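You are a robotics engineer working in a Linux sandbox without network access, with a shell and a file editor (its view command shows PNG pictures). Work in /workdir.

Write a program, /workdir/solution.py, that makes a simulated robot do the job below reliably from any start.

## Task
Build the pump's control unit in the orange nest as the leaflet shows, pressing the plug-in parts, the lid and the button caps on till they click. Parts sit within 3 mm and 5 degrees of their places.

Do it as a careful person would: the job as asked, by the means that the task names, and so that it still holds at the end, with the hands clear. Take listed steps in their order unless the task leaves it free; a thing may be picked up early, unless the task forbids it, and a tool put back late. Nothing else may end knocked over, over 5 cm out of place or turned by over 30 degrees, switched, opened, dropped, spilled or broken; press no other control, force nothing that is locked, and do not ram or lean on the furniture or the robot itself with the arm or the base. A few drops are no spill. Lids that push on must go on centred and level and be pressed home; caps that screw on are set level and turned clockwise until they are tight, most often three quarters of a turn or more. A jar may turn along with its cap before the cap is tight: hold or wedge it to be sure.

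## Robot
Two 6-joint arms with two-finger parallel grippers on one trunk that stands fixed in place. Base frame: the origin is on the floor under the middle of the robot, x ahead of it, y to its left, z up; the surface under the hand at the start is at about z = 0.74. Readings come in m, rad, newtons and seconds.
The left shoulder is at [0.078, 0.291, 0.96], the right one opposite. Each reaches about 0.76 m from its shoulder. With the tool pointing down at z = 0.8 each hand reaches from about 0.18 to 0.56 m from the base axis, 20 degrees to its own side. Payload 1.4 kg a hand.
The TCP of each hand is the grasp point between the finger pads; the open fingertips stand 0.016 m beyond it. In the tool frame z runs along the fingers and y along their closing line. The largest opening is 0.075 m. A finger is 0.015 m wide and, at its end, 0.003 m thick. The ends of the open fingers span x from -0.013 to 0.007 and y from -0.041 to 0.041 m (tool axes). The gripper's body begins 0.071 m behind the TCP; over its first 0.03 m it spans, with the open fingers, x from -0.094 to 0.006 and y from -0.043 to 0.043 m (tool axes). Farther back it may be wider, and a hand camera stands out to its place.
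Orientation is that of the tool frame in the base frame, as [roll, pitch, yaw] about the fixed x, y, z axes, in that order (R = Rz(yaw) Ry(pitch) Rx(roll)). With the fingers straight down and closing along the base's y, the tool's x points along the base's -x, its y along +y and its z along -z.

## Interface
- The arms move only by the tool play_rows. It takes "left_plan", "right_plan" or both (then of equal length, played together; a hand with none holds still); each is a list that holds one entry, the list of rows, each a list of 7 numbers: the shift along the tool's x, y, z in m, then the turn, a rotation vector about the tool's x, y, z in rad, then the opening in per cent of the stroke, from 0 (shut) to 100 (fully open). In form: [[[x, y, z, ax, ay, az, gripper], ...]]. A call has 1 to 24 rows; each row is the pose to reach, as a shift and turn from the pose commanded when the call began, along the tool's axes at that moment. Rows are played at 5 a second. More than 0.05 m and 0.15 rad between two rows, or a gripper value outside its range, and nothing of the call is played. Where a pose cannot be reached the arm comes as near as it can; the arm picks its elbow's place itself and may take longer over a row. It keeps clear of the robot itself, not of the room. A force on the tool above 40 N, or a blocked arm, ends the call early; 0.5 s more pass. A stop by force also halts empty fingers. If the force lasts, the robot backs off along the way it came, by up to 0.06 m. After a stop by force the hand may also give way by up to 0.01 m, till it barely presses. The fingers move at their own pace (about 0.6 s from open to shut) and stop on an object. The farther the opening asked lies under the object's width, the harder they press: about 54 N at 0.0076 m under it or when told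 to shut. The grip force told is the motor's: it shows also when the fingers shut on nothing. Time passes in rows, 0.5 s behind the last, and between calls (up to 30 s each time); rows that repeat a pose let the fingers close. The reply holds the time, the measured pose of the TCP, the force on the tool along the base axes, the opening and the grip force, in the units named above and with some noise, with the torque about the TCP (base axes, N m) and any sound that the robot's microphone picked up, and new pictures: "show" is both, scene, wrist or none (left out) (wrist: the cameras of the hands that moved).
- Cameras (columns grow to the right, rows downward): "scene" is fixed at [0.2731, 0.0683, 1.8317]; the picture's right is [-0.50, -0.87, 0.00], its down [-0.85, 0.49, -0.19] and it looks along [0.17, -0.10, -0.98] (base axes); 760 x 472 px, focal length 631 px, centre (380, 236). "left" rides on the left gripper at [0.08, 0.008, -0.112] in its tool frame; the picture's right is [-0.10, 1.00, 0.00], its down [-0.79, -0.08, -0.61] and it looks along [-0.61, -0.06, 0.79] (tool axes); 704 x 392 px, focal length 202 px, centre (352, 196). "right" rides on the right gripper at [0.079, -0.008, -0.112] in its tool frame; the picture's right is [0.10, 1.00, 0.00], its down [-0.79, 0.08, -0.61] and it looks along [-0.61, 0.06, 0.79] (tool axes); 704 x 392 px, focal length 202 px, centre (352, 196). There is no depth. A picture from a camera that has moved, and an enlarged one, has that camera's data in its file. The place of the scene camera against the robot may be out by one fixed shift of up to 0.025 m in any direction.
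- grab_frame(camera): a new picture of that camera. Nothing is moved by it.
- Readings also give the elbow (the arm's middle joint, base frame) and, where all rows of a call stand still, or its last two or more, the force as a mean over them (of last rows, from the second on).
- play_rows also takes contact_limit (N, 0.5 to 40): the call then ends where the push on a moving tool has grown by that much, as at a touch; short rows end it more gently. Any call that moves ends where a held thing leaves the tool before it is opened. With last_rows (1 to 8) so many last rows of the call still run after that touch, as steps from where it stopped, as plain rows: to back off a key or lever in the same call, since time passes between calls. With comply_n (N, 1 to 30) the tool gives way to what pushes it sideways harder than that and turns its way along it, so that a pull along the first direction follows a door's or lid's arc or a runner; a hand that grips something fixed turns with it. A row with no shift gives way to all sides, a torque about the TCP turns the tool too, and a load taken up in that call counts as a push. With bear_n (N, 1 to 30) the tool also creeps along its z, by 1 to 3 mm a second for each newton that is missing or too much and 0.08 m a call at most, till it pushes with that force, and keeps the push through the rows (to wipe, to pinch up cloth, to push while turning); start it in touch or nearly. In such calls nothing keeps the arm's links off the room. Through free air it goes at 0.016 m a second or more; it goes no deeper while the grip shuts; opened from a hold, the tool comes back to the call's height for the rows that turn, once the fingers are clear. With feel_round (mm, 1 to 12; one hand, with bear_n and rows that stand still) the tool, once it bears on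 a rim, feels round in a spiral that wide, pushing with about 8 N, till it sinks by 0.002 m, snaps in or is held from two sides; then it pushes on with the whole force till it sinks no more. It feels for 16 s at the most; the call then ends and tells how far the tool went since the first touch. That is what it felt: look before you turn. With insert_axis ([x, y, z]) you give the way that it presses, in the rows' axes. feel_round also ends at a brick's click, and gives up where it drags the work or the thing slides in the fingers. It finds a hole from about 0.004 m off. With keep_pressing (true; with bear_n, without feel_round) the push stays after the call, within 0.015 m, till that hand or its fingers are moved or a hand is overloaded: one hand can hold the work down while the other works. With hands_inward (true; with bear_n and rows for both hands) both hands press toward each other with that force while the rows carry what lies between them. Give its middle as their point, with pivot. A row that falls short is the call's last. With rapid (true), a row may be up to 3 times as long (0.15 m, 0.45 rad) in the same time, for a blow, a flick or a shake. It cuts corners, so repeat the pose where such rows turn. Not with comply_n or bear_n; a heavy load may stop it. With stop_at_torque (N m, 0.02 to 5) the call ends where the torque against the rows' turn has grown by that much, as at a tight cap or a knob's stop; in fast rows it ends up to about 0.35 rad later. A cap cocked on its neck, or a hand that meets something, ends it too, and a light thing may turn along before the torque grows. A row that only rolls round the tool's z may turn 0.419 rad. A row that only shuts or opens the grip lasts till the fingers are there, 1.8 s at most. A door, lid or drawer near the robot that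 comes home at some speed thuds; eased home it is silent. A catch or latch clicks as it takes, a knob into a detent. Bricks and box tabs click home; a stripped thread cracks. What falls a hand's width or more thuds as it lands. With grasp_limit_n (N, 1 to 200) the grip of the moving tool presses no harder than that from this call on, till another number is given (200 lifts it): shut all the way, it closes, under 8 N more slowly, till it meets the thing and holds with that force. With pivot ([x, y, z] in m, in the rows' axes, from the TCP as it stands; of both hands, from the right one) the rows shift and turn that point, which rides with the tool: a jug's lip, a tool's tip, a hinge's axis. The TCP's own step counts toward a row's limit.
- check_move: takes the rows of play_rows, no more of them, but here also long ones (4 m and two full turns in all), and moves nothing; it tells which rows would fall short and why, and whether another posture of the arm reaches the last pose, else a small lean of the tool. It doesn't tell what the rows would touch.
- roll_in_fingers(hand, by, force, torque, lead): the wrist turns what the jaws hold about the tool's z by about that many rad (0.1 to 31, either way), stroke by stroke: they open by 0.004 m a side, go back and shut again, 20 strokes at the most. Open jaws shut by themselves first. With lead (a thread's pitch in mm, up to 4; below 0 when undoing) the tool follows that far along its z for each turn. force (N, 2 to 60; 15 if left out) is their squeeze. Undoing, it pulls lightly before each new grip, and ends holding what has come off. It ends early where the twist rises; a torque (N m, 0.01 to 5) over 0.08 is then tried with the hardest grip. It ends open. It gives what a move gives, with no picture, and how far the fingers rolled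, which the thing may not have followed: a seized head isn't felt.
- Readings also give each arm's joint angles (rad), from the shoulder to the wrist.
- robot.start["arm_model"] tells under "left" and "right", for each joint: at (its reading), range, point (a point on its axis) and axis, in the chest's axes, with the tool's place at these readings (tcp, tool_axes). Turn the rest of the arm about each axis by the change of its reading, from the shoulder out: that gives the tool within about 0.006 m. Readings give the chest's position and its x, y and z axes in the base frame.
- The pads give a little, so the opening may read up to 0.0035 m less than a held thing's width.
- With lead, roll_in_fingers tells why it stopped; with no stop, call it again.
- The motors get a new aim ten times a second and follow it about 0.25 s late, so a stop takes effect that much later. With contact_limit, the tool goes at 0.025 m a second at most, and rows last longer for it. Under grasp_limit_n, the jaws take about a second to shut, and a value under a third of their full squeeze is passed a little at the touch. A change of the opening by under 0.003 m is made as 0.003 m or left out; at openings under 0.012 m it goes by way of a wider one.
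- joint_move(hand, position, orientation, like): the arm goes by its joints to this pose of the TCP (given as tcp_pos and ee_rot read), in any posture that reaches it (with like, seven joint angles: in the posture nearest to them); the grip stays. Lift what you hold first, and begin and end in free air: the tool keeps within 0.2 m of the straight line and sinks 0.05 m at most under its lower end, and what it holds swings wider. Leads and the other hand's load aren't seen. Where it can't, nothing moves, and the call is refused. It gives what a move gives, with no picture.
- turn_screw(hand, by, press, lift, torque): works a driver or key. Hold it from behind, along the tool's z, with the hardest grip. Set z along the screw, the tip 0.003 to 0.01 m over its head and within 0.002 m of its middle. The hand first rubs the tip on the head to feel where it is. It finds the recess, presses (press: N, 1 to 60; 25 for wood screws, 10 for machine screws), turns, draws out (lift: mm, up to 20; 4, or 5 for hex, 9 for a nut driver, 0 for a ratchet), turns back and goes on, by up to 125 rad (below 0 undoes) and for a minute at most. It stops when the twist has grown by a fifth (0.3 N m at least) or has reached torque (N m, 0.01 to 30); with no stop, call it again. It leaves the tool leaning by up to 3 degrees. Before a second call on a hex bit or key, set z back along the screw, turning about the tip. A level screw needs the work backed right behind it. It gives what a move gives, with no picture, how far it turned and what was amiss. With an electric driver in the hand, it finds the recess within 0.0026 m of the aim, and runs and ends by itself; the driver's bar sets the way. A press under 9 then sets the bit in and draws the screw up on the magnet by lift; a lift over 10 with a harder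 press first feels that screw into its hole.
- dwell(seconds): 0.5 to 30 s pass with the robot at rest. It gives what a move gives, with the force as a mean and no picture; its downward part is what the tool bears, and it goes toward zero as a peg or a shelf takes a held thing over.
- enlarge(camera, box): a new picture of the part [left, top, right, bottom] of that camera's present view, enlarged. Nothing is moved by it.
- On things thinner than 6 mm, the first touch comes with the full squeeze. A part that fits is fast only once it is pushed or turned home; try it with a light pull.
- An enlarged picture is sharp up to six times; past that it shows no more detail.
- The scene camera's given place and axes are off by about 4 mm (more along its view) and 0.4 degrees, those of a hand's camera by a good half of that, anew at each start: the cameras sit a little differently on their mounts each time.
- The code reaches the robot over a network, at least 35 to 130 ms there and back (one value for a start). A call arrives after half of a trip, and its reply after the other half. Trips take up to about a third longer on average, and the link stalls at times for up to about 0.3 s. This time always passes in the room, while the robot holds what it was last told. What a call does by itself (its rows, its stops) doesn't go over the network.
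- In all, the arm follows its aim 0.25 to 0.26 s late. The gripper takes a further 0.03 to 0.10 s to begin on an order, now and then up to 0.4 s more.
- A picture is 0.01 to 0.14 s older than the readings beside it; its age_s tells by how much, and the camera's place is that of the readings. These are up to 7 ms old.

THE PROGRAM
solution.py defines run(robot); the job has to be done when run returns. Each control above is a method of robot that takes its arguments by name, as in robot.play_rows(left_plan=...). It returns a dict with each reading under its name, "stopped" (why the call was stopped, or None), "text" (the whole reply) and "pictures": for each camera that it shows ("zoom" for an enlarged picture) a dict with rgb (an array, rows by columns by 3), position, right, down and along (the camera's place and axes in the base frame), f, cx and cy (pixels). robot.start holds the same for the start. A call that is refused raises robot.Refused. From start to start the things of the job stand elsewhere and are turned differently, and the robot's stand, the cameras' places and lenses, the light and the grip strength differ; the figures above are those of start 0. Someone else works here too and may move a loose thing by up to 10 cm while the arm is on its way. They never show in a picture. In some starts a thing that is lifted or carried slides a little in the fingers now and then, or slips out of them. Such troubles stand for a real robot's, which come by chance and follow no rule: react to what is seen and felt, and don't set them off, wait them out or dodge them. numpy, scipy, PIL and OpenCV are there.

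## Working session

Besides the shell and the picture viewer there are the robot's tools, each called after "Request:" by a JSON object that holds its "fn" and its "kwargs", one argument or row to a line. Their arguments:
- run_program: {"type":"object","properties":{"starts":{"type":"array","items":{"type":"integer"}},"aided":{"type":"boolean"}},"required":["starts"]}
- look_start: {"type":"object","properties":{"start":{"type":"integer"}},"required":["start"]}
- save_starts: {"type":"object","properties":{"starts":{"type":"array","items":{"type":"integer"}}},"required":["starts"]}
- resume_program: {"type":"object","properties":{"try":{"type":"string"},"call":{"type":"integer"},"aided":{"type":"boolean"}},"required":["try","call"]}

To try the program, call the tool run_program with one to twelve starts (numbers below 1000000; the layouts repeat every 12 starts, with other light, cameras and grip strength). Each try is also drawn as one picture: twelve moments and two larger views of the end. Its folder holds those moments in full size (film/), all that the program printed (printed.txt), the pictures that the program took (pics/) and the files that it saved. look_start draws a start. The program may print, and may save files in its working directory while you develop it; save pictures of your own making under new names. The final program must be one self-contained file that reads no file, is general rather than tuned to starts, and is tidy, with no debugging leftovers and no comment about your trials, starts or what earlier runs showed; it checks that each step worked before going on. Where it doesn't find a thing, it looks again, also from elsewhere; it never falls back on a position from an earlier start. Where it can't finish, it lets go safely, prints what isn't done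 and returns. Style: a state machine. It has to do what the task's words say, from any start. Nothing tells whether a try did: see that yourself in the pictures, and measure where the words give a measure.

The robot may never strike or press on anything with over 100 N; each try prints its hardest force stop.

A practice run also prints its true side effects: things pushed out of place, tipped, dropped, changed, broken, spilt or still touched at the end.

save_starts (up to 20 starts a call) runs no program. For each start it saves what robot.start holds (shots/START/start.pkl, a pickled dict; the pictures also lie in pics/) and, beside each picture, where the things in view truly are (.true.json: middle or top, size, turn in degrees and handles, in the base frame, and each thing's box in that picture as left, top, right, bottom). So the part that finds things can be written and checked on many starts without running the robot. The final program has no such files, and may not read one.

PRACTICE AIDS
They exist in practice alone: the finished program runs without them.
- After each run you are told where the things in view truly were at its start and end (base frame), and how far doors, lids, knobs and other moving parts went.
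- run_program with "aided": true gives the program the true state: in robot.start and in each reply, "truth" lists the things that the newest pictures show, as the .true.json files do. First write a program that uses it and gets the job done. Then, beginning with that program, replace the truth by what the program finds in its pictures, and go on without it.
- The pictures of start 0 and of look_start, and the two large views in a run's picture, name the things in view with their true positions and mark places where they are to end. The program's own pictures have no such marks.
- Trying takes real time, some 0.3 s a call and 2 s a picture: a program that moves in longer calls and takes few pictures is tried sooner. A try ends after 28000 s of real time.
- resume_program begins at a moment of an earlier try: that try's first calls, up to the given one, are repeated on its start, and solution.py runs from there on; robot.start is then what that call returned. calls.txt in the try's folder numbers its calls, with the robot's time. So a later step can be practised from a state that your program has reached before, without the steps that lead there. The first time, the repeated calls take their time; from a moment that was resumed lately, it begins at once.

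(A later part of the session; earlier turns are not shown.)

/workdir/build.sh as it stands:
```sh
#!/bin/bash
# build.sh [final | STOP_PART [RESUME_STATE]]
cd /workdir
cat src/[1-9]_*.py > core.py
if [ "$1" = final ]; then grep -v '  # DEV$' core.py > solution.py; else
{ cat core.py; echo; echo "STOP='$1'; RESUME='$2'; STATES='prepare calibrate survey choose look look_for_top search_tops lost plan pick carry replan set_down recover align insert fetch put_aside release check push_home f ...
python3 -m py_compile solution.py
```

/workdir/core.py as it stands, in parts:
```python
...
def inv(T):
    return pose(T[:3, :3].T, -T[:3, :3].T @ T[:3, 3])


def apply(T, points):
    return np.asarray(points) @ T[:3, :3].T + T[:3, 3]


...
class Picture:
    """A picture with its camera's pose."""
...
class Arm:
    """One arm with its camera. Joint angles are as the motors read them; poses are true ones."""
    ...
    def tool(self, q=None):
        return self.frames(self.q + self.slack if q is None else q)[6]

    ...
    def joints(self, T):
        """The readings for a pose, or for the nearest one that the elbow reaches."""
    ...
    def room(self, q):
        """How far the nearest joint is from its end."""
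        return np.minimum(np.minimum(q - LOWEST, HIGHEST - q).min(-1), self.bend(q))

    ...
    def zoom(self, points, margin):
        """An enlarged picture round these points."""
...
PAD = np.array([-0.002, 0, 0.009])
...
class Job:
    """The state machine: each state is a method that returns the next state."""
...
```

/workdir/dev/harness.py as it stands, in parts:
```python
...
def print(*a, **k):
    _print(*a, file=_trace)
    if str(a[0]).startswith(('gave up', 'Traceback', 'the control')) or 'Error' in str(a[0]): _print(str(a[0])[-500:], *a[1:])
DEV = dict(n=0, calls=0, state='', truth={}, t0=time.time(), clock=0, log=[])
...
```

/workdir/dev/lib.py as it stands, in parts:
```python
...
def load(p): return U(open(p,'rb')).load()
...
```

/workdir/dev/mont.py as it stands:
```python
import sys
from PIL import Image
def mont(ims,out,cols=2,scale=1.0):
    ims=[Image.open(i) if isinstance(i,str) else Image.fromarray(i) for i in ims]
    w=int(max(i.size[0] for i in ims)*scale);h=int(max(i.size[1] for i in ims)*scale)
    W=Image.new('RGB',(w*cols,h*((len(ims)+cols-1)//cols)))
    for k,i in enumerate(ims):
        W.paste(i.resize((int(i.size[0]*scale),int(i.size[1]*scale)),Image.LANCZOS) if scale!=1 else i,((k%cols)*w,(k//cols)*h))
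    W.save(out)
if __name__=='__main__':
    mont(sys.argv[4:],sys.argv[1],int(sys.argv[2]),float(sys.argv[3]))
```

```bash
cd /workdir && ls runs | tail -8 && ls runs/030_start91 | head -60 && sed -n 1,200p runs/030_start91/trace.txt | cut -c1-200 | tail -60; cat dev/lib.py | head -60
```

```text
029_start92
029_start93
029_start94
029_start95
030_start43
030_start55
030_start79
030_start91
calls.txt
film
film.png
fit_0006_calibrate.pkl
fit_0007_calibrate.pkl
fit_0010_calibrate.pkl
fit_0012_calibrate.pkl
fit_0015_calibrate.pkl
fit_0017_calibrate.pkl
fit_0020_calibrate.pkl
fit_0022_calibrate.pkl
fit_0029_calibrate.pkl
fit_0030_calibrate.pkl
fit_0033_calibrate.pkl
fit_0035_calibrate.pkl
fit_0038_calibrate.pkl
fit_0041_calibrate.pkl
fit_0044_calibrate.pkl
fit_0046_calibrate.pkl
fit_0048_survey.pkl
fit_0050_survey.pkl
fit_0062_look.pkl
fit_0064_look.pkl
fit_0066_look_for_top.pkl
fit_0071_look.pkl
fit_0075_look.pkl
fit_0077_look.pkl
fit_0081_look.pkl
fit_0083_look.pkl
fit_0085_look.pkl
fit_0087_look.pkl
fit_0089_pick.pkl
fit_0105_look.pkl
fit_0107_pick.pkl
fit_0128_look.pkl
log.pkl
pics
printed.txt
solution.py
state_0000.pkl
state_0002.pkl
state_0046.pkl
state_0060.pkl
state_0062.pkl
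state_0064.pkl
state_0066.pkl
state_0071.pkl
state_0075.pkl
state_0077.pkl
state_0081.pkl
state_0083.pkl
state_0085.pkl
state_0087.pkl
state_0095.pkl
state_0097.pkl
state_0103.pkl
state_0105.pkl
state_0116.pkl
state_0118.pkl
state_0126.pkl
      fit 41 sight_nest/metal=0.76
      fit 44 sight_nest/metal=0.74
       left [ 0.1  -1.96  0.75 -0.14  0.36  3.42] [-4.72 -0.25  1.23  1.91 -0.95 -0.15]
       right [ 0.1  -2.04  0.1  -0.69 -1.17  3.02] [ 1.01 -2.69 -2.72 -0.35  3.21 -0.84]
       nest [519.43  99.47 748.4 ] -90.0 14 rms [0.56 0.66 0.29] [0.15 0.19 0.1 ]
      fit 46 sight_nest/metal=0.74
[46 110s 116r] survey 
      fit 50 recognise/blue=0.68 recognise/black=0.48
      fit 48 recognise/green=0.58
[60 137s 152r] choose 
[60 137s 152r] look heat sink
      fit 62 recognise/mirror=0.63
[62 147s 163r] choose heat sink
[62 147s 163r] look capacitor
      fit 64 recognise/navy=0.66
[64 154s 168r] look_for_top capacitor
      fit 66 find_again/navy=0.79
[66 159s 172r] choose capacitor
[66 159s 172r] look relay
      fit 71 recognise/orange=0.84
[71 171s 181r] choose relay
[71 171s 181r] look fuse carrier
      fit 75 recognise/brown=0.78
[75 181s 190r] choose fuse carrier
[75 181s 190r] look display
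      fit 77 recognise/black=0.82
[77 184s 194r] choose display
[77 184s 194r] look red cap
      fit 81 recognise/red=0.89
[81 195s 205r] choose red cap
[81 195s 205r] look yellow cap
      fit 83 recognise/yellow=0.73
[83 198s 210r] choose yellow cap
[83 198s 210r] look first white cap
      fit 85 recognise/white=0.82
[85 201s 214r] choose first white cap
[85 201s 214r] look second white cap
      fit 87 recognise/white=0.72
[87 204s 218r] choose second white cap
[87 204s 224r] fetch display
[87 204s 225r] fetch lid
[87 204s 226r] pick lid
      fit 89 find_again/blue=0.80
[95 228s 243r] carry lid
[95 228s 243r] put_aside lid
[97 233s 249r] set_down lid
[103 244s 258r] look lid
      fit 105 recognise/blue=0.81
[105 247s 261r] choose lid
[105 247s 261r] fetch display
[105 247s 261r] pick display
      fit 107 find_again/black=0.73
[116 270s 277r] carry display
[116 270s 277r] put_aside display
[118 276s 282r] set_down display
[126 292s 294r] look display
      fit 128 recognise/black=0.59
[128 295s 322r] choose display
[128 295s 326r] plan case
gave up: dev stop
import sys,pickle,glob,os
sys.path.insert(0,'/workdir');sys.path.insert(0,'/workdir/dev')
import core
from core import *
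from mont import mont
np.set_printoptions(precision=2,suppress=True,linewidth=200)
class U(pickle.Unpickler):
    def persistent_load(self,k): return getattr(core,k)
    def find_class(self,m,n):
        o=getattr(core,n,None)
        return o if isinstance(o,type) and o.__module__=='core' else super().find_class(m,n)
def load(p): return U(open(p,'rb')).load()
def fl(p): return Picture(p.rgb.astype(np.float32),p.T,p.f,*p.centre)
def rundir(r): return glob.glob(f'/workdir/runs/{r}*')[0] if '_' not in r else '/workdir/runs/'+r
def fitfile(r,c): return glob.glob(f'{rundir(r)}/fit_{int(c):04d}_*.pkl')[0]
def draw(im,pic,group,T,others,col=(0,255,0),n=110):
    e=Edges(group,T,pic,others,measure(group)[1]/n)
    for u in e.uv: cv2.circle(im,(int(u[0]*8-4),int(u[1]*8-4)),6,col,-1,cv2.LINE_AA,3)
    return im
def u8(pic): return np.ascontiguousarray(np.clip(pic.rgb,0,255).astype('uint8'))
def overlay(path,raw=False):
    pic,fs=load(path);im=u8(pic);best={}
    for f in fs:
        k=(f[7],f[0][-1][0][0].colour)
        if k not in best or f[6][1]>=best[k][6][1]: best[k]=f
    txt=os.path.basename(path)[4:-4]
    for (k,f),c in zip(best.items(),[(0,255,0),(255,0,255),(0,255,255),(255,255,0)]*3):
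        if not raw: draw(im,pic,f[0],f[6][0],f[2],c)
        txt+=f' {k[0]}={f[6][1]:.2f}'
    cv2.putText(im,txt,(4,14),0,0.45,(255,255,255),1,cv2.LINE_AA)
    return im
if __name__=='__main__':
    # lib.py RUN CALL[r] ...
    ims=[]
    r=sys.argv[1]
    for a in sys.argv[2:]:
        if '_' in a: r=a;continue
        if a[0]=='w': ims.append(u8(load(f'{rundir(r)}/wide_{int(a[1:]):04d}.pkl')[0]))
        else: ims.append(overlay(fitfile(r,a.rstrip('r')),a.endswith('r')))
    mont(ims,'/workdir/v/o.png',2 if len(ims)<=6 else 3,1.0 if len(ims)<=6 else 0.8)
```

```bash
cd /workdir && cat src/4_vision.py
```

```text
# ---------------------------------------------------------------- pictures

BENCH_COLOUR = np.array(LOOKS['bench'][0], np.float32)
TONES = np.array([(0.45, 0.45, 0.45), (1, 0, -1), (-1.4, 2.8, -1.4)], np.float32).T

# Hue, its tolerance (degrees) and the least saturation of the coloured parts.
HUES = {'orange': (22, 9, 0.3), 'green': (138, 35, 0.2), 'yellow': (51, 8, 0.68), 'red': (358, 10, 0.35),
        'brown': (14, 13, 0.22), 'navy': (228, 16, 0.4), 'blue': (194, 16, 0.3)}


class Picture:
    """A picture with its camera's pose."""

    def __init__(self, rgb, T, f, cx, cy):
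        self.rgb, self.T, self.f = rgb, T, f
        self.centre = np.array([cx, cy], float)
        self.size = np.array(rgb.shape[1::-1])
        self.eye = T[:3, 3]

    def project(self, points):
        p = (points - self.eye) @ self.T[:3, :3]
        return self.centre + self.f * p[..., :2] / np.maximum(p[..., 2:], 1e-3)

    def rays(self, uv):
        flat = (np.atleast_2d(uv) - self.centre) / self.f
        return unit(np.c_[flat, np.ones(len(flat))] @ self.T[:3, :3].T)

    def contains(self, uv, margin=2):
        return ((uv > margin) & (uv < self.size - margin)).all(-1)

    def grain(self, points):
        """Metres to a pixel at these points."""
        return np.maximum((points - self.eye) @ self.T[:3, 2], 0.02) / self.f

    def sample(self, uv):
        return cv2.remap(self.rgb, (uv - 0.5).astype(np.float32), None, cv2.INTER_LINEAR,
                         borderMode=cv2.BORDER_REPLICATE)

    def reduced(self, by):
        if by <= 1:
            return self
        w, h = self.size // by
        rgb = cv2.resize(self.rgb[:h * by, :w * by], (w, h), interpolation=cv2.INTER_AREA)
        return Picture(rgb, self.T, self.f / by, *(self.centre / by))

    def covered(self, bodies):
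        """The pixels that these bodies fill, with a margin."""
        mask = np.zeros(self.rgb.shape[:2], np.uint8)
        for solids, T in bodies:
            for solid in solids:
                corners = apply(T, solid.corners)
                if self.grain(corners).min() > 0.02 / self.f:
                    cv2.fillConvexPoly(mask, cv2.convexHull(self.project(corners).astype(np.int32)), 1)
        return cv2.dilate(mask, np.ones((7, 7), np.uint8))


def tone(rgb):
    """Brightness, warmth and greenness. The last two count more, since shadows and glare change them less."""
    return np.log(rgb + 15.0) @ TONES


def shade(colour, normal):
    """The colour that a face is expected to have."""
    up = np.where(normal.any(1), np.clip(normal[:, 2], 0, 1), 1)[:, None]
    return TOPS[colour] * up + SIDES[colour] * (1 - up)


def likeness(rgb, colour):
    """How much each pixel looks like a colour, from 0 to 1."""
    hue, saturation, value = cv2.split(cv2.cvtColor(rgb, cv2.COLOR_RGB2HSV))
    if colour == 'black':
        return np.maximum(ramp(saturation, 0.28, 0.18) * ramp(value, 150, 115), ramp(value, 60, 42))
    if colour == 'white':
        return ramp(saturation, 0.25, 0.15) * ramp(value, 130, 175)
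    if colour == 'mirror':
        return np.maximum(ramp(saturation, 0.33, 0.22), ramp(value, 100, 70))
    middle, tolerance, least = HUES[colour]
    like = ramp(np.abs((hue - middle + 180) % 360 - 180), tolerance + 4, tolerance - 2)
    like *= ramp(saturation, least - 0.07, least + 0.07)
    if colour in ('orange', 'brown'):
        like *= ramp(value + 200 * saturation, *((260, 300) if colour == 'orange' else (310, 270)))
    return like


def stripes(rgb):
    """How finely striped a picture is at each pixel, from 0 to 1."""
    grey, patch = np.log(rgb[..., 1] + 15), np.ones((5, 5), np.uint8)
    depth = cv2.morphologyEx(grey, cv2.MORPH_CLOSE, patch) - cv2.morphologyEx(grey, cv2.MORPH_OPEN, patch)
    return ramp(cv2.medianBlur(depth, 5), 0.08, 0.3)


def resemblance(kind, picture):
    """How much each pixel looks like a part, from 0 to 1."""
    if kind is SINK:
        return np.maximum(stripes(picture.rgb), likeness(picture.rgb, 'white'))
    return likeness(picture.rgb, kind.colour)


def strangeness(kind, picture, bodies):
    """Like resemblance, but only where the known bodies don't explain it. White on bright metal shows as a blemish."""
    v, u = np.nonzero(picture.covered(bodies))
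    _, normal, hit = cast(bodies, picture.eye, picture.rays(np.c_[u, v] + 0.5))
    lit_and_shaded = (shade(hit, normal) * np.array([1, 0.6])[:, None, None]).astype(np.float32)
    alike, plate = np.zeros((2, *picture.rgb.shape[:2]), np.float32)
    alike[v, u] = likeness(lit_and_shaded, 'white' if kind is SINK else kind.colour).max(0) > 0.3
    alike[v, u] += np.isin(hit, [COLOURS.index('hidden'), COLOURS.index('mirror')])
    plate[v, u] = (hit == COLOURS.index('metal')) & (normal[:, 2] > 0.9) & (kind is WHITE_CAP)
    plate, brightness = cv2.erode(plate, None), tone(picture.rgb)[..., 0]
    usual = cv2.GaussianBlur(brightness * plate, (0, 0), 12) / (cv2.GaussianBlur(plate, (0, 0), 12) + 1e-3)
    blemish = plate * ramp(np.abs(brightness - usual), 0.08, 0.2)
    return resemblance(kind, picture) * (cv2.dilate(alike, None) == 0) + blemish


def spot(kind, picture, like, grid, free=1):
    """Blobs of a part's size in a map of its likeness, over the free ones of a grid of points that it may stand on.

    Returns strengths and points, strongest first."""
    cell = np.linalg.norm(grid[0, 1] - grid[0, 0])
    grid = grid + UP * (kind.hi[2] - kind.lo[2]) * (0.7 if kind is SINK else 0.5)
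    like = cv2.remap(like.astype(np.float32), (picture.project(grid) - 0.5).astype(np.float32), None, cv2.INTER_LINEAR)
    size = kind.radius / cell
    blob = cv2.GaussianBlur(like * free, (0, 0), 0.5 * size)
    far = int(1.8 * size)
    ring = np.zeros((2 * far + 1,) * 2, np.uint8)
    for angle in np.arange(24) * math.pi / 12:
        ring[far + round(far * math.sin(angle)), far + round(far * math.cos(angle))] = 1
    strength = blob - 0.9 * cv2.dilate(blob, ring)
    peaks = (blob == cv2.dilate(blob, np.ones((far, far), np.uint8))) & (strength > 0.03)
    return sorted(zip(strength[peaks], grid[peaks]), key=lambda lead: -lead[0])


# ---------------------------------------------------------------- fitting solids to pictures

class Edges:
    """The edges that a picture should show of a group of bodies at pose T, and the change of colour across each."""

    def __init__(self, group, T, picture, others, step):
        points, tangents = [], []
        for solids, place in group:
            eye = apply(inv(T @ place), picture.eye)
            lines = [piece.outline(eye, step) for solid in solids for piece in (solid, solid.hole) if piece]
            points.append(apply(place, np.concatenate([p for line in lines for p in line[0]])))
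            tangents.append(np.concatenate([t for line in lines for t in line[1]]) @ place[:3, :3].T)
        points, tangents = np.concatenate(points), np.concatenate(tangents)
        once = np.unique(np.round(points / (0.1 * MM) + 0.01), axis=0, return_index=True)[1]
        points, tangents = points[once], tangents[once]
        bevel = max(solid.bevel for solids, _ in group for solid in solids)
        bodies = [(solids, T @ place) for solids, place in group] + others
        world = apply(T, points)
        keep = np.flatnonzero(picture.contains(picture.project(world)))
        sight = world[keep] - picture.eye
        clear = cast(bodies, picture.eye, unit(sight))[0] > np.linalg.norm(sight, axis=1) - 0.6 * MM - 3 * bevel
        keep, sight = keep[clear], sight[clear]
        along = tangents[keep] @ T[:3, :3].T
        across = np.cross(unit(sight), along)
        steep = np.linalg.norm(across, axis=1) > 0.25
        across = unit(across) * (0.3 * MM + 0.5 * bevel)
        (_, normal_a, a), (_, normal_b, b) = (cast(bodies, picture.eye, unit(sight + s * across)) for s in (-1, 1))
        change = tone(shade(b, normal_b)) - tone(shade(a, normal_a))
        hidden = (a == COLOURS.index('hidden')) | (b == COLOURS.index('hidden'))
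        crease = (a == b) & (np.linalg.norm(normal_a - normal_b, axis=1) > 0.5)
        good = steep & ~hidden & (crease | (np.linalg.norm(change, axis=1) > 0.2))
        self.picture, self.points, self.change = picture, points[keep[good]], change[good]
        against_room = unit(sight)[:, 2] > -0.35
        mirroring = (a == COLOURS.index('mirror')) | (b == COLOURS.index('mirror'))
        self.either_way = (crease | against_room | mirroring)[good]
        world = world[keep[good]]
        self.uv = picture.project(world)
        run = unit(picture.project(world + along[good] * 1e-4) - self.uv)
        self.normal = np.c_[-run[:, 1], run[:, 0]]
        towards = picture.project(world + across[good]) - self.uv
        self.normal *= np.sign((self.normal * towards).sum(1))[:, None]

    def find(self, reach):
        """Keeps the best few steps in colour within `reach` pixels across each edge."""
        offsets = np.arange(-reach - 3, reach + 4)
        line = self.uv[:, None] + offsets[None, :, None] * self.normal[:, None]
        run = (self.normal[:, ::-1] * [1, -1])[:, None]
        profile = sum(self.picture.sample(line + k * run) for k in (-1.2, 0, 1.2)) / 3
        slope = np.linalg.norm(profile[:, 3:-1] - profile[:, 1:-3], axis=2)
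        before, here, after = slope[:, :-2], slope[:, 1:-1], slope[:, 2:]
        change = tone(profile[:, 5:-1]) - tone(profile[:, 1:-5])
        size, wanted = np.linalg.norm(change, axis=2), np.linalg.norm(self.change, axis=1)[:, None]
        agree = np.maximum((unit(change) * unit(self.change)[:, None]).sum(2), 0.75 * self.either_way[:, None])
        strength = np.clip((size - 0.06) / (0.05 + 0.35 * wanted), 0, 1) * (0.08 + 0.92 * agree ** 2)
        strength *= (here > before) & (here >= after)
        place = offsets[3:-3] + 0.5 * (before - after) / np.minimum(before + after - 2 * here, -1e-6)
        best = np.argsort(-strength, axis=1)[:, :4]
        self.places = np.take_along_axis(place, best, 1)
        self.strengths = np.take_along_axis(strength, best, 1)

    def misfit(self, T, spread):
        """Distances in pixels to the likeliest steps, their weights, and their rates with T's twist."""
        picture = self.picture
        p = (apply(T, self.points) - picture.eye) @ picture.T[:3, :3]
        uv = picture.centre + picture.f * p[:, :2] / p[:, 2:]
        gaps = self.places - ((uv - self.uv) * self.normal).sum(1)[:, None]
        weights = self.strengths / (1 + (gaps / spread) ** 2) ** 2
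        pick = np.arange(len(p)), weights.argmax(1)
        pull = np.c_[self.normal, -(self.normal * p[:, :2]).sum(1) / p[:, 2]] * picture.f / p[:, 2:]
        pull = pull @ picture.T[:3, :3].T @ T[:3, :3]
        return gaps[pick], weights[pick], np.c_[pull, np.cross(self.points, pull)]


def alone(kind):
    return [(kind.solids, np.eye(4))]


def measure(group):
    """The middle of a group of bodies, and its diagonal."""
    corners = np.concatenate([apply(place, corners_of(solids)) for solids, place in group])
    return (corners.min(0) + corners.max(0)) / 2, np.linalg.norm(np.ptp(corners, axis=0))


def fit(group, T, picture, others, doubt, reach, axes=np.eye(3)):
    """Pulls a group's edges onto the picture's from up to `reach` metres off.

    doubt is how far T may be out: three shifts in mm and three turns in degrees, along `axes`.
    Returns the pose and the share of the expected edges that were found."""
    middle, diagonal = measure(group)
    into = axes.T @ T[:3, :3]
    scale = np.block([[into, into @ np.cross(middle, np.eye(3))], [np.zeros((3, 3)), into]])
    scale /= (np.array(doubt) * np.repeat([MM, DEG], 3))[:, None]
    prior, expected = scale.T @ scale, inv(T)
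    while True:
        last = reach <= MM
        centre = apply(T, middle)
        view = picture.reduced(int(reach / picture.grain(centre) / 7))
        grain = view.grain(centre)
        edges = Edges(group, T, view, others, diagonal / (70 if last else 40))
        if len(edges.points) < 12:
            return T, 0.0
        edges.find(max(3, int(reach / grain + 1)))
        for part in (0.7, 0.5, 0.35, 0.25, 0.25, 0.25):
            spread = max(part * reach / grain, 1.2)
            apart, found, J = edges.misfit(T, spread)
            weight = found * min(1, 30 / len(found)) / (0.25 * spread) ** 2
            pull = J.T @ (apart * weight) - prior @ to_twist(expected @ T)
            T = T @ from_twist(np.linalg.solve(J.T @ (J * weight[:, None]) + prior, pull))
        if last:
            return T, edges.misfit(T, max(0.5 * MM / grain, 1.2))[1].mean()
        reach = max(reach / 2.5, MM)


def fit_part(kind, T, picture, others, doubt, reach, axes=np.eye(3)):
    """Like fit, for one part. The heat sink also fits fairly well a fin too far, so its neighbours are tried."""
    setting = picture, others, doubt, reach, axes
    best = fit(alone(kind), T, *setting)
    for fins in (0.5, -0.5, 1, -1, 1, -1) if kind is SINK and np.linalg.norm(T[:3, 1] @ axes * doubt[:3]) > 2 else ():
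        other = fit(alone(kind), best[0] @ pose(None, (0, fins * FIN_PITCH, 0)), *setting)
        best = other if other[1] > best[1] + 0.01 else best
    return best


def search(group, guesses, picture, others, reach):
    """Slides each guessed pose over the picture by up to `reach` metres; returns the poses, best first."""
    middle, diagonal = measure(group)
    centre = apply(guesses[0], middle)
    picture = picture.reduced(int(min(diagonal / 32, 2.5 * MM) / picture.grain(centre) + 0.5))
    radius = int(reach / picture.grain(centre)) + 1
    image = cv2.GaussianBlur(tone(picture.rgb), (0, 0), 0.8)
    slope = np.concatenate([cv2.Sobel(image, cv2.CV_32F, *d) / 8 for d in ((1, 0), (0, 1))], axis=2)
    slope /= np.sqrt((slope ** 2).sum(2, keepdims=True) + 0.05 ** 2)
    slope = np.pad(slope, ((radius, radius), (radius, radius), (0, 0)))
    width = 2 * radius + 1
    away = np.hypot(*np.mgrid[-radius:radius + 1, -radius:radius + 1]) / radius
    results = []
    for T in guesses:
        edges = Edges(group, T, picture, others, diagonal / 20)
        if len(edges.points) < 8:
            continue
        wanted = (edges.normal[:, :, None] * unit(edges.change)[:, None]).reshape(-1, 6).astype(np.float32)
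        score = sum(slope[v:v + width, u:u + width] @ w for (u, v), w in zip(edges.uv.astype(int), wanted))
        score = score / (len(wanted) + 8) - 0.05 * away ** 2
        v, u = np.unravel_index(score.argmax(), score.shape)
        centre = apply(T, middle)
        ray = picture.rays(picture.project(centre) + [u - radius, v - radius])[0]
        reached = (centre[2] - picture.eye[2]) / ray[2] if ray[2] < -0.3 else np.linalg.norm(centre - picture.eye)
        results.append((score[v, u], shifted(T, picture.eye + reached * ray - centre)))
    return [T for _, T in sorted(results, key=lambda result: -result[0])]


def colour_match(kind, T, picture, others):
    """How well the part's main colour fills its faces in the picture without spilling over the bench round them."""
    uv = picture.project(apply(T, kind.corners))
    low, high, border = uv.min(0), uv.max(0), 0.25 * np.ptp(uv, axis=0).max()
    uv = np.stack(np.meshgrid(*np.linspace(low - border, high + border, 40).T), -1).reshape(-1, 2)
    uv = uv[picture.contains(uv)]
    if not len(uv):
        return 0.0
    rays = picture.rays(uv)
    (reach, _, colour), blocked = cast([(kind.solids, T)], picture.eye, rays), cast(others, picture.eye, rays)[0]
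    coloured = colour == COLOURS.index(kind.colour)
    mine = coloured & (reach < blocked)
    like = likeness(picture.sample(uv[None]), kind.colour)[0]
    spilt = like[np.isinf(reach) & np.isinf(blocked)].sum()
    return like[mine].sum() / (max(mine.sum(), 0.7 * coloured.sum()) + 1 + spilt)


def plausibility(kind, T, picture, others):
    """0 if the part would be inside something else, even a little nearer to the camera; else its colour match."""
    core = (kind.lo + kind.hi) / 2 + np.array(list(itertools.product((-0.32, 0, 0.32), repeat=3))) * (kind.hi - kind.lo)
    core = apply(T, core) + 3 * MM * unit(picture.eye - T[:3, 3])
    gaps = [solid.distance(apply(inv(place), core)) for solids, place in others for solid in solids]
    buried = not kind.large and (np.min(gaps, axis=0) < 0.5 * MM).sum() > 3
    return 0.0 if buried else colour_match(kind, T, picture, others)


def marks_seen(kind, T, picture, others):
    """Above 0 where the marks that should face the camera show, below 0 where the part is plain there.

    The capacitor's is a bare metal end, a cap's a dark hole, the others' are lettering."""
    evidence = 0.0
    a, b = np.meshgrid(*[np.linspace(-1, 1, 40)] * 2)
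    for middle, u, v in kind.marks:
        points = apply(T, middle + np.outer(a, u) + np.outer(b, v))
        sight = points - picture.eye
        uv = picture.project(points)
        seen = picture.contains(uv) & (cast(others, picture.eye, unit(sight))[0] > np.linalg.norm(sight, axis=1))
        if seen.mean() > 0.6 and unit(sight.mean(0)) @ T[:3, :3] @ unit(np.cross(u, v)) < -0.3:
            brightness, warmth, _ = tone(picture.sample(uv[seen][None])[0]).T
            slope, out = np.c_[a.ravel(), b.ravel(), np.ones(a.size)][seen], np.hypot(a, b).ravel()[seen]
            if kind is CAPACITOR:
                pattern = ramp(warmth.mean(), -0.25, -0.08)
            elif kind.round:
                rim, centre = np.percentile(brightness[out > 1.15], 35), np.percentile(brightness[out < 0.7], 25)
                pattern = ramp(rim - centre, 0.1, 0.28)
            else:
                brightness -= slope @ np.linalg.lstsq(slope, brightness, rcond=None)[0]
                pattern = ramp(np.ptp(np.percentile(brightness, (3, 97))), 0.2, 0.38)
            evidence += 2 * pattern - 1
    return evidence


def recognise(kind, point, picture, others, reach, doubt=(20, 20, 3, 1, 1, 20), tilts=np.zeros((1, 3))):
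    """Tries every rest, heading and tilt of a part that lies near a point; returns its pose and a score from 0 to 1."""
    step, more = (7.5 if kind.radius > 0.03 else 15) * DEG, 1 + (len(tilts) > 1)
    guesses = [kind.placed(rest, point, yaw) for rest in kind.rests for yaw in kind.headings(rest, step)]
    guesses = [turned(T, tilt, apply(T, kind.middle)) for T in guesses for tilt in tilts]
    found = search(alone(kind), guesses, picture, others, reach)[:(4 if kind.large else 24) * more ** 2]
    runners_up = sorted(found[5 * more:], key=lambda T: -plausibility(kind, T, picture, others))
    best = (-1, guesses[0], 0.0)
    for T in found[:5 * more] + runners_up[:5 * more]:
        T, share = fit_part(kind, T, picture, others, doubt, (7 if kind.large else 2.5) * MM)
        match = plausibility(kind, T, picture, others)
        merit = share * (match > 0) + 0.4 * match + 0.08 * marks_seen(kind, T, picture, others)
        best = max(best, (merit, T, share * ramp(match, 0.1, 0.35)), key=lambda option: option[0])
    return best[1:]
```

```bash
cd /workdir && cat dev/e6.py | head -30; cat > dev/e7.py <<'EOF'

def _snap(job, tag):
    arm = job.arm
    p = arm.zoom(apply(arm.tool(), PAD)[None], 0.05)
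    im = np.ascontiguousarray(np.clip(p.rgb, 0, 255).astype('uint8'))
    cv2.putText(im, f'{tag} {job.part.name} w={arm.width*1000:.1f}', (4, 14), 0, 0.5, (255, 255, 255), 1, cv2.LINE_AA)
    cv2.imwrite(f'snap_{DEV["calls"]:04d}.png', im[..., ::-1])
    pickle.dump((Picture(np.clip(p.rgb, 0, 255).astype('uint8'), p.T, p.f, *p.centre), arm.tool(), arm.width, job.in_hand), open(f'snap_{DEV["calls"]:04d}.pkl', 'wb'))
_grip = Arm.grip
_JOB = []
def grip(self, opening):
    job = _JOB[0] if _JOB else None
    on = job and job.part and job.part.name == 'display'
    if on: _snap(job, 'before grip')
    _grip(self, opening)
    if on: _snap(job, 'after grip')
Arm.grip = grip
_pa = Job.put_aside
def put_aside(self):
    if self.part.name == 'display': _snap(self, 'lifted')
    return _pa(self)
Job.put_aside = put_aside
_sd = Job.set_down
def set_down(self):
    if self.part.name == 'display': _snap(self, 'above')
    return _sd(self)
Job.set_down = set_down
_prep = Job.prepare
def prepare(self):
    _JOB.append(self)
    return _prep(self)
Job.prepare = prepare
EOF
EXP=e7 ./build.sh case
```

```text
import os
LIMIT, PART_LIMIT = 2900, 480
_START = int(os.getcwd().split('start')[-1]) if 'start' in os.getcwd() else 0
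_rng = np.random.default_rng(_START)
_carry = Job.carry
def carry(self):
    part, step, arm = self.part, self.step, self.arm
    k = list(self.parts).index(part.name)
    if step.final and (k + _START) % 3 == 0 and not part.tries.get('forced'):
        part.tries['forced'] = 1
        part.count('carries', 30)
        for _ in range(20):
            q = arm.joints(shifted(step.target, np.r_[_rng.uniform(-0.04, 0.03), _rng.uniform(-0.04, 0.04), 0]) @ inv(self.in_hand))
            if room(q).min() > 0.05: break
        arm.travel(q, self.level())
        print('FORCED DROP', part.name)
        arm.grip(step.width + 0.02)
        raise Interrupted('forced')
    return _carry(self)
Job.carry = carry
```

Request:
{"fn": "run_program", "kwargs": {
  "starts": [91,79,55,43],
  "aided": true
}}

```text
start 91: the program ran to its end; ended at 334 s after 149 calls; force stops 0; side effects: none; picture: runs/031_start91/film.png
truly, at the start (base frame, m): black case middle [0.497, 0.311, 0.75], turned 96.0 degrees; heat sink middle [0.301, 0.311, 0.756], turned 91.0 degrees; circuit board middle [0.624, 0.289, 0.754], turned 0.0 degrees; capacitor middle [0.311, -0.112, 0.75], turned -100.0 degrees; relay middle [0.449, -0.224, 0.746], turned 165.0 degrees; fuse carrier middle [0.632, 0.062, 0.746], turned 67.0 degrees; number display middle [0.693, -0.021, 0.749], turned 49.0 degrees; blue lid middle [0.579, -0.097, 0.763], turned -113.0 degrees; red button cap middle [0.522, -0.229, 0.746], turned -72.0 degrees; yellow button cap middle [0.583, -0.296, 0.746], turned -58.0 degrees; white button cap middle [0.365, 0.105, 0.746], turned 120.0 degrees; white button cap middle [0.449, -0.078, 0.746], turned 34.0 degrees
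truly, at the end (base frame, m): black case middle [0.497, 0.311, 0.75], turned 96.0 degrees; heat sink middle [0.301, 0.311, 0.756], turned 91.0 degrees; circuit board middle [0.624, 0.289, 0.754], turned 0.0 degrees; capacitor middle [0.311, -0.112, 0.75], turned -100.0 degrees; relay middle [0.449, -0.224, 0.746], turned 165.0 degrees; fuse carrier middle [0.632, 0.062, 0.746], turned 67.0 degrees; number display middle [0.366, -0.251, 0.749], turned 4.0 degrees; blue lid middle [0.436, -0.408, 0.763], turned -151.0 degrees; red button cap middle [0.522, -0.229, 0.746], turned -72.0 degrees; yellow button cap middle [0.583, -0.296, 0.746], turned -58.0 degrees; white button cap middle [0.365, 0.105, 0.746], turned 120.0 degrees; white button cap middle [0.449, -0.078, 0.746], turned 34.0 degrees
gave up: dev stop

start 79: the program ran to its end; ended at 364 s after 166 calls; force stops 0; side effects: none; picture: runs/031_start79/film.png
truly, at the start (base frame, m): black case middle [0.497, 0.311, 0.75], turned 96.0 degrees; heat sink middle [0.301, 0.311, 0.756], turned 91.0 degrees; circuit board middle [0.624, 0.289, 0.754], turned 0.0 degrees; capacitor middle [0.311, -0.112, 0.75], turned -100.0 degrees; relay middle [0.449, -0.224, 0.746], turned 165.0 degrees; fuse carrier middle [0.632, 0.062, 0.746], turned 67.0 degrees; number display middle [0.693, -0.021, 0.749], turned 49.0 degrees; blue lid middle [0.579, -0.097, 0.763], turned -113.0 degrees; red button cap middle [0.522, -0.229, 0.746], turned -72.0 degrees; yellow button cap middle [0.583, -0.296, 0.746], turned -58.0 degrees; white button cap middle [0.365, 0.105, 0.746], turned 120.0 degrees; white button cap middle [0.449, -0.078, 0.746], turned 34.0 degrees
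truly, at the end (base frame, m): black case middle [0.497, 0.311, 0.75], turned 96.0 degrees; heat sink middle [0.301, 0.311, 0.756], turned 91.0 degrees; circuit board middle [0.624, 0.289, 0.754], turned 0.0 degrees; capacitor middle [0.311, -0.112, 0.75], turned -100.0 degrees; relay middle [0.449, -0.224, 0.746], turned 165.0 degrees; fuse carrier middle [0.632, 0.062, 0.746], turned 67.0 degrees; number display middle [0.325, -0.269, 0.749], turned -22.0 degrees; blue lid middle [0.447, -0.408, 0.763], turned -151.0 degrees; red button cap middle [0.522, -0.229, 0.746], turned -72.0 degrees; yellow button cap middle [0.583, -0.296, 0.746], turned -58.0 degrees; white button cap middle [0.449, -0.078, 0.746], turned 34.0 degrees
gave up: dev stop

start 55: the program ran to its end; ended at 307 s after 146 calls; force stops 0; side effects: none; picture: runs/031_start55/film.png
truly, at the start (base frame, m): black case middle [0.497, 0.311, 0.75], turned 96.0 degrees; heat sink middle [0.301, 0.311, 0.756], turned 91.0 degrees; circuit board middle [0.624, 0.289, 0.754], turned 0.0 degrees; capacitor middle [0.311, -0.112, 0.75], turned -100.0 degrees; relay middle [0.449, -0.224, 0.746], turned 165.0 degrees; fuse carrier middle [0.632, 0.062, 0.746], turned 67.0 degrees; number display middle [0.693, -0.021, 0.749], turned 49.0 degrees; blue lid middle [0.579, -0.097, 0.763], turned -113.0 degrees; red button cap middle [0.522, -0.229, 0.746], turned -72.0 degrees; yellow button cap middle [0.583, -0.296, 0.746], turned -58.0 degrees; white button cap middle [0.365, 0.105, 0.746], turned 120.0 degrees; white button cap middle [0.449, -0.078, 0.746], turned 34.0 degrees
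truly, at the end (base frame, m): black case middle [0.497, 0.311, 0.75], turned 96.0 degrees; heat sink middle [0.301, 0.311, 0.756], turned 91.0 degrees; circuit board middle [0.624, 0.289, 0.754], turned 0.0 degrees; capacitor middle [0.311, -0.112, 0.75], turned -100.0 degrees; relay middle [0.449, -0.224, 0.746], turned 165.0 degrees; fuse carrier middle [0.632, 0.062, 0.746], turned 67.0 degrees; number display middle [0.363, -0.265, 0.749], turned 4.0 degrees; blue lid middle [0.448, -0.41, 0.763], turned -151.0 degrees; red button cap middle [0.522, -0.229, 0.746], turned -72.0 degrees; yellow button cap middle [0.583, -0.296, 0.746], turned -58.0 degrees; white button cap middle [0.365, 0.105, 0.746], turned 120.0 degrees; white button cap middle [0.449, -0.078, 0.746], turned 34.0 degrees
gave up: dev stop

start 43: the program ran to its end; ended at 314 s after 135 calls; force stops 0; side effects: none; picture: runs/031_start43/film.png
truly, at the start (base frame, m): black case middle [0.497, 0.311, 0.75], turned 96.0 degrees; heat sink middle [0.301, 0.311, 0.756], turned 91.0 degrees; circuit board middle [0.624, 0.289, 0.754], turned 0.0 degrees; capacitor middle [0.311, -0.112, 0.75], turned -100.0 degrees; relay middle [0.449, -0.224, 0.746], turned 165.0 degrees; fuse carrier middle [0.632, 0.062, 0.746], turned 67.0 degrees; number display middle [0.693, -0.021, 0.749], turned 49.0 degrees; blue lid middle [0.579, -0.097, 0.763], turned -113.0 degrees; red button cap middle [0.522, -0.229, 0.746], turned -72.0 degrees; yellow button cap middle [0.583, -0.296, 0.746], turned -58.0 degrees; white button cap middle [0.365, 0.105, 0.746], turned 120.0 degrees; white button cap middle [0.449, -0.078, 0.746], turned 34.0 degrees
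truly, at the end (base frame, m): black case middle [0.497, 0.311, 0.75], turned 96.0 degrees; heat sink middle [0.301, 0.311, 0.756], turned 91.0 degrees; circuit board middle [0.624, 0.289, 0.754], turned 0.0 degrees; capacitor middle [0.311, -0.112, 0.75], turned -100.0 degrees; relay middle [0.449, -0.224, 0.746], turned 165.0 degrees; fuse carrier middle [0.632, 0.062, 0.746], turned 67.0 degrees; number display middle [0.363, -0.171, 0.749], turned -99.0 degrees; blue lid middle [0.448, -0.409, 0.763], turned -152.0 degrees; red button cap middle [0.522, -0.229, 0.746], turned -72.0 degrees; yellow button cap middle [0.583, -0.296, 0.746], turned -58.0 degrees; white button cap middle [0.365, 0.105, 0.746], turned 120.0 degrees; white button cap middle [0.449, -0.078, 0.746], turned 34.0 degrees
gave up: dev stop
```

```bash
cd /workdir/dev && python3 - <<'EOF'
import cv2,glob
from mont import mont
for s in (91,43):
    fs=sorted(glob.glob(f'/workdir/runs/031_start{s}/snap_*.png'))
    print(fs)
    mont([cv2.imread(f)[...,::-1].copy() for f in fs],f'/workdir/v/o{s}.png',2,0.9)
EOF
```

```text
['/workdir/runs/031_start91/snap_0120.png', '/workdir/runs/031_start91/snap_0122.png', '/workdir/runs/031_start91/snap_0124.png', '/workdir/runs/031_start91/snap_0127.png', '/workdir/runs/031_start91/snap_0143.png', '/workdir/runs/031_start91/snap_0145.png']
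['/workdir/runs/031_start43/snap_0113.png', '/workdir/runs/031_start43/snap_0115.png', '/workdir/runs/031_start43/snap_0117.png', '/workdir/runs/031_start43/snap_0120.png', '/workdir/runs/031_start43/snap_0126.png', '/workdir/runs/031_start43/snap_0128.png']
```

View /workdir/v/o43.png

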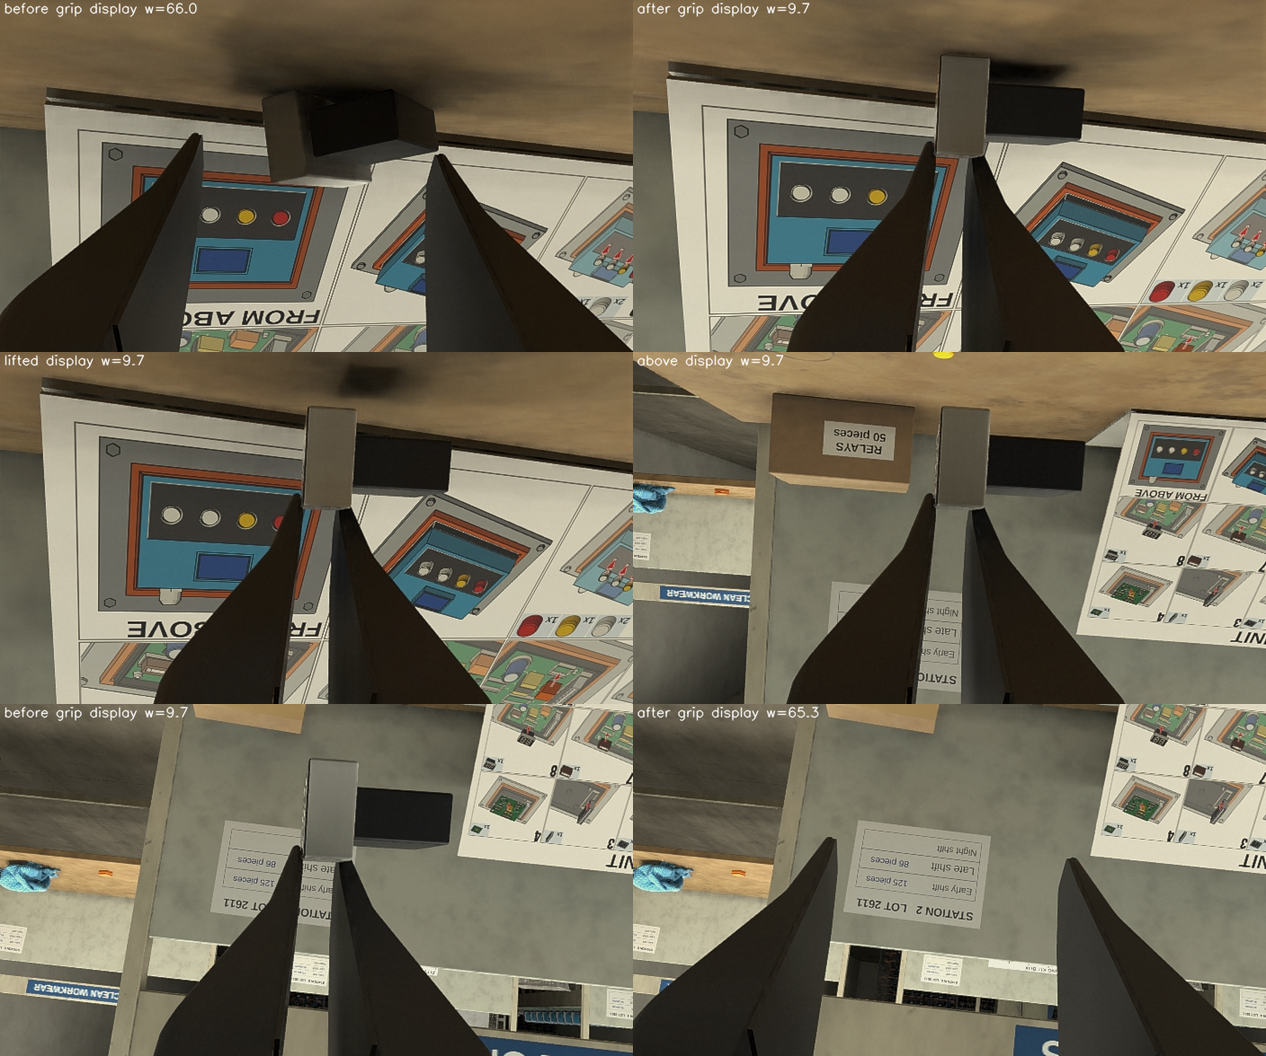

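```bash
cd /workdir/dev && python3 - <<'EOF'
from lib import *
for s in (43,91):
    log,truth=load(f'/workdir/runs/031_start{s}/log.pkl')
    a,b=(116,131) if s==43 else (124,147)
    for n,name,kw,r in log:
        if a<=n<=b and name=='play_rows':
            print(n,np.array(r['right_tcp_pos']),np.degrees(r['right_ee_rot']).round(),np.array(r['right_joint angles']),r['stopped'])
    fs=sorted(glob.glob(f'/workdir/runs/031_start{s}/state_*.pkl'))
    for f in fs:
        j,name,*_=load(f)
        if name=='set_down' and j.part.name=='display':
            goal=j.step.target@inv(j.in_hand)
            print(f,goal[:3,3],j.arm.joints(goal),j.arm.room(j.arm.joints(goal)), 'src', j.arm.joints(j.step.source@inv(j.in_hand)))
EOF
```

```text
116 [ 0.7  -0.03  0.78] [ 174.   55. -171.] [0.41 1.34 0.   0.74 0.1  1.66 0.14] None
118 [ 0.7  -0.03  0.83] [ 174.   54. -170.] [0.41 1.27 0.   0.7  0.23 1.67 0.14] None
119 [ 0.32 -0.28  0.89] [175.  54. 171.] [ 0.16 -0.62  0.    2.88 -0.05  1.75  0.19] None
121 [ 0.32 -0.28  0.87] [175.  54. 171.] [ 0.16 -0.55  0.    2.93 -0.17  1.76  0.19] None
122 [ 0.34 -0.27  0.95] [169.  62. 166.] [ 0.16 -0.7   0.    2.75  0.02  1.75  0.19] None
123 [ 0.32 -0.28  1.04] [174.  56. 169.] [ 0.17 -0.73  0.    2.33  0.56  1.75  0.2 ] None
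124 [ 0.31 -0.28  1.12] [178.  47. 173.] [ 0.17 -0.52  0.    1.83  1.03  1.76  0.2 ] None
125 [ 0.31 -0.28  1.21] [-179.   41.  174.] [ 0.18 -0.2   0.    1.12  1.52  1.77  0.21] None
127 [ 0.31 -0.28  1.21] [-179.   41.  174.] [ 0.18 -0.2   0.    1.12  1.52  1.77  0.21] None
129 [ 0.31 -0.28  1.21] [-179.   41.  174.] [ 0.18 -0.2   0.    1.12  1.52  1.77  0.21] None
130 [ 0.27 -0.25  0.82] [-156.   -2.  156.] [0.32 0.41 0.   2.12 0.93 1.86 0.78] None
/workdir/runs/031_start43/state_0119.pkl [ 0.32 -0.28  0.76] [ 0.15  0.54  3.1  -1.42 -0.17 -0.19] -0.09876418975809642 src [ 0.41  1.36  0.75  0.07 -0.11 -0.14]
125 [ 0.7  -0.03  0.83] [ 175.   54. -166.] [0.4  1.25 0.   0.69 0.25 1.61 0.09] None
126 [ 0.32 -0.27  0.89] [175.  55. 177.] [ 0.14 -0.61  0.    2.88 -0.08  1.65  0.12] None
128 [ 0.36 -0.27  0.79] [172.  61. 174.] [ 0.14  0.48  0.    3.   -1.4   1.65  0.12] None
129 [ 0.37 -0.26  0.79] [172.  62. 174.] [ 0.14  0.46  0.    3.   -1.41  1.65  0.12] None
130 [ 0.37 -0.26  0.79] [172.  61. 174.] [ 0.14  0.45  0.    3.   -1.38  1.65  0.12] None
131 [ 0.37 -0.27  0.79] [172.  62. 174.] [ 0.14  0.46  0.    3.   -1.39  1.65  0.12] None
132 [ 0.37 -0.27  0.79] [172.  62. 174.] [ 0.14  0.46  0.    3.   -1.4   1.65  0.12] None
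133 [ 0.37 -0.26  0.79] [172.  61. 174.] [ 0.14  0.46  0.    3.   -1.39  1.65  0.12] None
134 [ 0.37 -0.26  0.79] [172.  61. 174.] [ 0.14  0.46  0.    3.   -1.39  1.65  0.12] None
135 [ 0.37 -0.26  0.8 ] [172.  63. 173.] [ 0.14  0.44  0.    3.   -1.39  1.66  0.12] None
136 [ 0.37 -0.27  0.79] [172.  62. 174.] [ 0.14  0.47  0.    3.   -1.41  1.65  0.12] None
137 [ 0.37 -0.26  0.8 ] [171.  63. 173.] [ 0.14  0.45  0.    3.   -1.41  1.66  0.12] None
138 [ 0.37 -0.26  0.79] [172.  62. 174.] [ 0.14  0.46  0.    3.   -1.4   1.65  0.12] None
139 [ 0.37 -0.26  0.79] [172.  61. 174.] [ 0.14  0.46  0.    3.   -1.39  1.65  0.12] None
140 [ 0.37 -0.27  0.8 ] [171.  62. 173.] [ 0.14  0.45  0.    3.   -1.4   1.65  0.12] None
141 [ 0.36 -0.27  0.78] [173.  60. 174.] [ 0.13  0.5   0.    3.   -1.4   1.64  0.11] None
142 [ 0.36 -0.27  0.78] [173.  59. 175.] [ 0.13  0.5   0.    3.   -1.38  1.64  0.11] None
144 [ 0.36 -0.27  0.78] [173.  59. 175.] [ 0.13  0.5   0.    3.   -1.38  1.64  0.11] None
146 [ 0.36 -0.27  0.81] [173.  59. 174.] [ 0.12  0.23  0.    2.99 -1.12  1.64  0.11] None
147 [ 0.37 -0.27  0.84] [173.  60. 174.] [ 0.12 -0.04  0.    2.96 -0.82  1.64  0.11] None
/workdir/runs/031_start91/state_0126.pkl [ 0.32 -0.27  0.77] [ 0.14  0.51  3.1  -1.42 -0.08 -0.12] -0.10225690649838137 src [ 0.4   1.34  0.79  0.04 -0.05 -0.1 ]
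```

```bash
cd /workdir && sed -n '/set_down display/,$p' runs/031_start43/trace.txt | cut -c1-330 | head -30; echo ....; sed -n '/set_down display/,$p' runs/031_start91/trace.txt | cut -c1-330 | head -30; echo; cat runs/02[89]_start*/trace.txt | grep '^      >' | sed -E 's/^      > [0-9]+ //; s/[0-9.]+/N/g' | cut -c1-160 | sort | uniq -c | sort -rn | head -20
```

```text
[119 275s 342r] set_down display
      > 127 heard: thud
[129 289s 362r] look display
      fit 131 recognise/black=0.29
[132 292s 397r] choose display
[132 292s 397r] look display
      fit 135 recognise/black=0.66
[135 314s 402r] choose display
[135 314s 406r] plan case
gave up: dev stop
....
[126 293s 363r] set_down display
[147 331s 410r] look display
      fit 149 recognise/black=0.65
[149 334s 415r] choose display
[149 334s 420r] plan case
gave up: dev stop

    107 heard: snap
      8 stopped in row N (right hand): the held thing left the tool; the commanded pose is now the measured one
      7 stopped in row N (left hand): the held thing left the tool; the commanded pose is now the measured one
      2 stopped in row N (right hand): the arm was blocked (hand on something outside); the commanded pose is now the measured one
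      1 stopped in row N (left hand): the arm was blocked (hand on something outside); the commanded pose is now the measured one
      1 heard: thud | stopped in row N (left hand): the held thing left the tool; the commanded pose is now the measured one
      1 heard: snap | stopped in row N (left hand): the arm was blocked; the commanded pose is now the measured one
```

```bash
cd /workdir/dev && python3 - <<'EOF'
from lib import *
log,truth=load(f'/workdir/runs/031_start43/log.pkl')
for n,name,kw,r in log:
    if 119<=n<=125 and name=='play_rows':
        rows=np.array(kw['right_plan'][0])
        print(n,len(rows),'last',rows[-1].round(3),'max',np.abs(rows[:,:3]).max().round(3),r['clock'], np.array(r['right_contact_force']))
        if n==121: print(rows[::3].round(3))
print(r.keys())
EOF
sed -n 118,128p ../runs/031_start43/calls.txt | cut -c1-300
```

```text
119 16 last [ 0.2  -0.14 -0.39  0.3   0.01  0.2   0.  ] max 0.387 275.4 [ 1.6  0.1 -0.2]
121 11 last [ 0.06  0.01  0.1  -0.03 -0.1   0.01  0.  ] max 0.095 276.9 [0.6 0.6 0.1]
[[ 0.    0.    0.   -0.    0.   -0.    0.  ]
 [ 0.03  0.    0.03 -0.01 -0.01 -0.    0.  ]
 [ 0.04  0.01  0.07 -0.02 -0.06  0.    0.  ]
 [ 0.06  0.01  0.1  -0.03 -0.1   0.01  0.  ]]
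122 8 last [-0.08  0.01 -0.03 -0.03 -0.15  0.03  0.  ] max 0.089 279.2 [-0.2  0.1 -0.6]
123 4 last [-0.07  0.   -0.06  0.02  0.11 -0.02  0.  ] max 0.066 280.6 [-0.2  0.2 -1.4]
124 7 last [-0.06  0.   -0.05  0.03  0.16 -0.03  0.  ] max 0.056 282.8 [-0.4  0.2 -0.6]
125 11 last [-0.06  0.   -0.07  0.03  0.11 -0.02  0.  ] max 0.067 285.7 [ 0.1  0.9 -0.6]
dict_keys(['stopped', '3.88 times; it has an f, cx and cy of its own', 'truth'])
118 271.6 s play_rows
119 275.4 s play_rows
120 275.6 s enlarge
121 276.9 s play_rows
122 279.2 s play_rows
123 280.6 s play_rows
124 282.8 s play_rows
125 285.7 s play_rows
126 285.8 s enlarge
127 287.7 s play_rows
128 287.8 s enlarge
```

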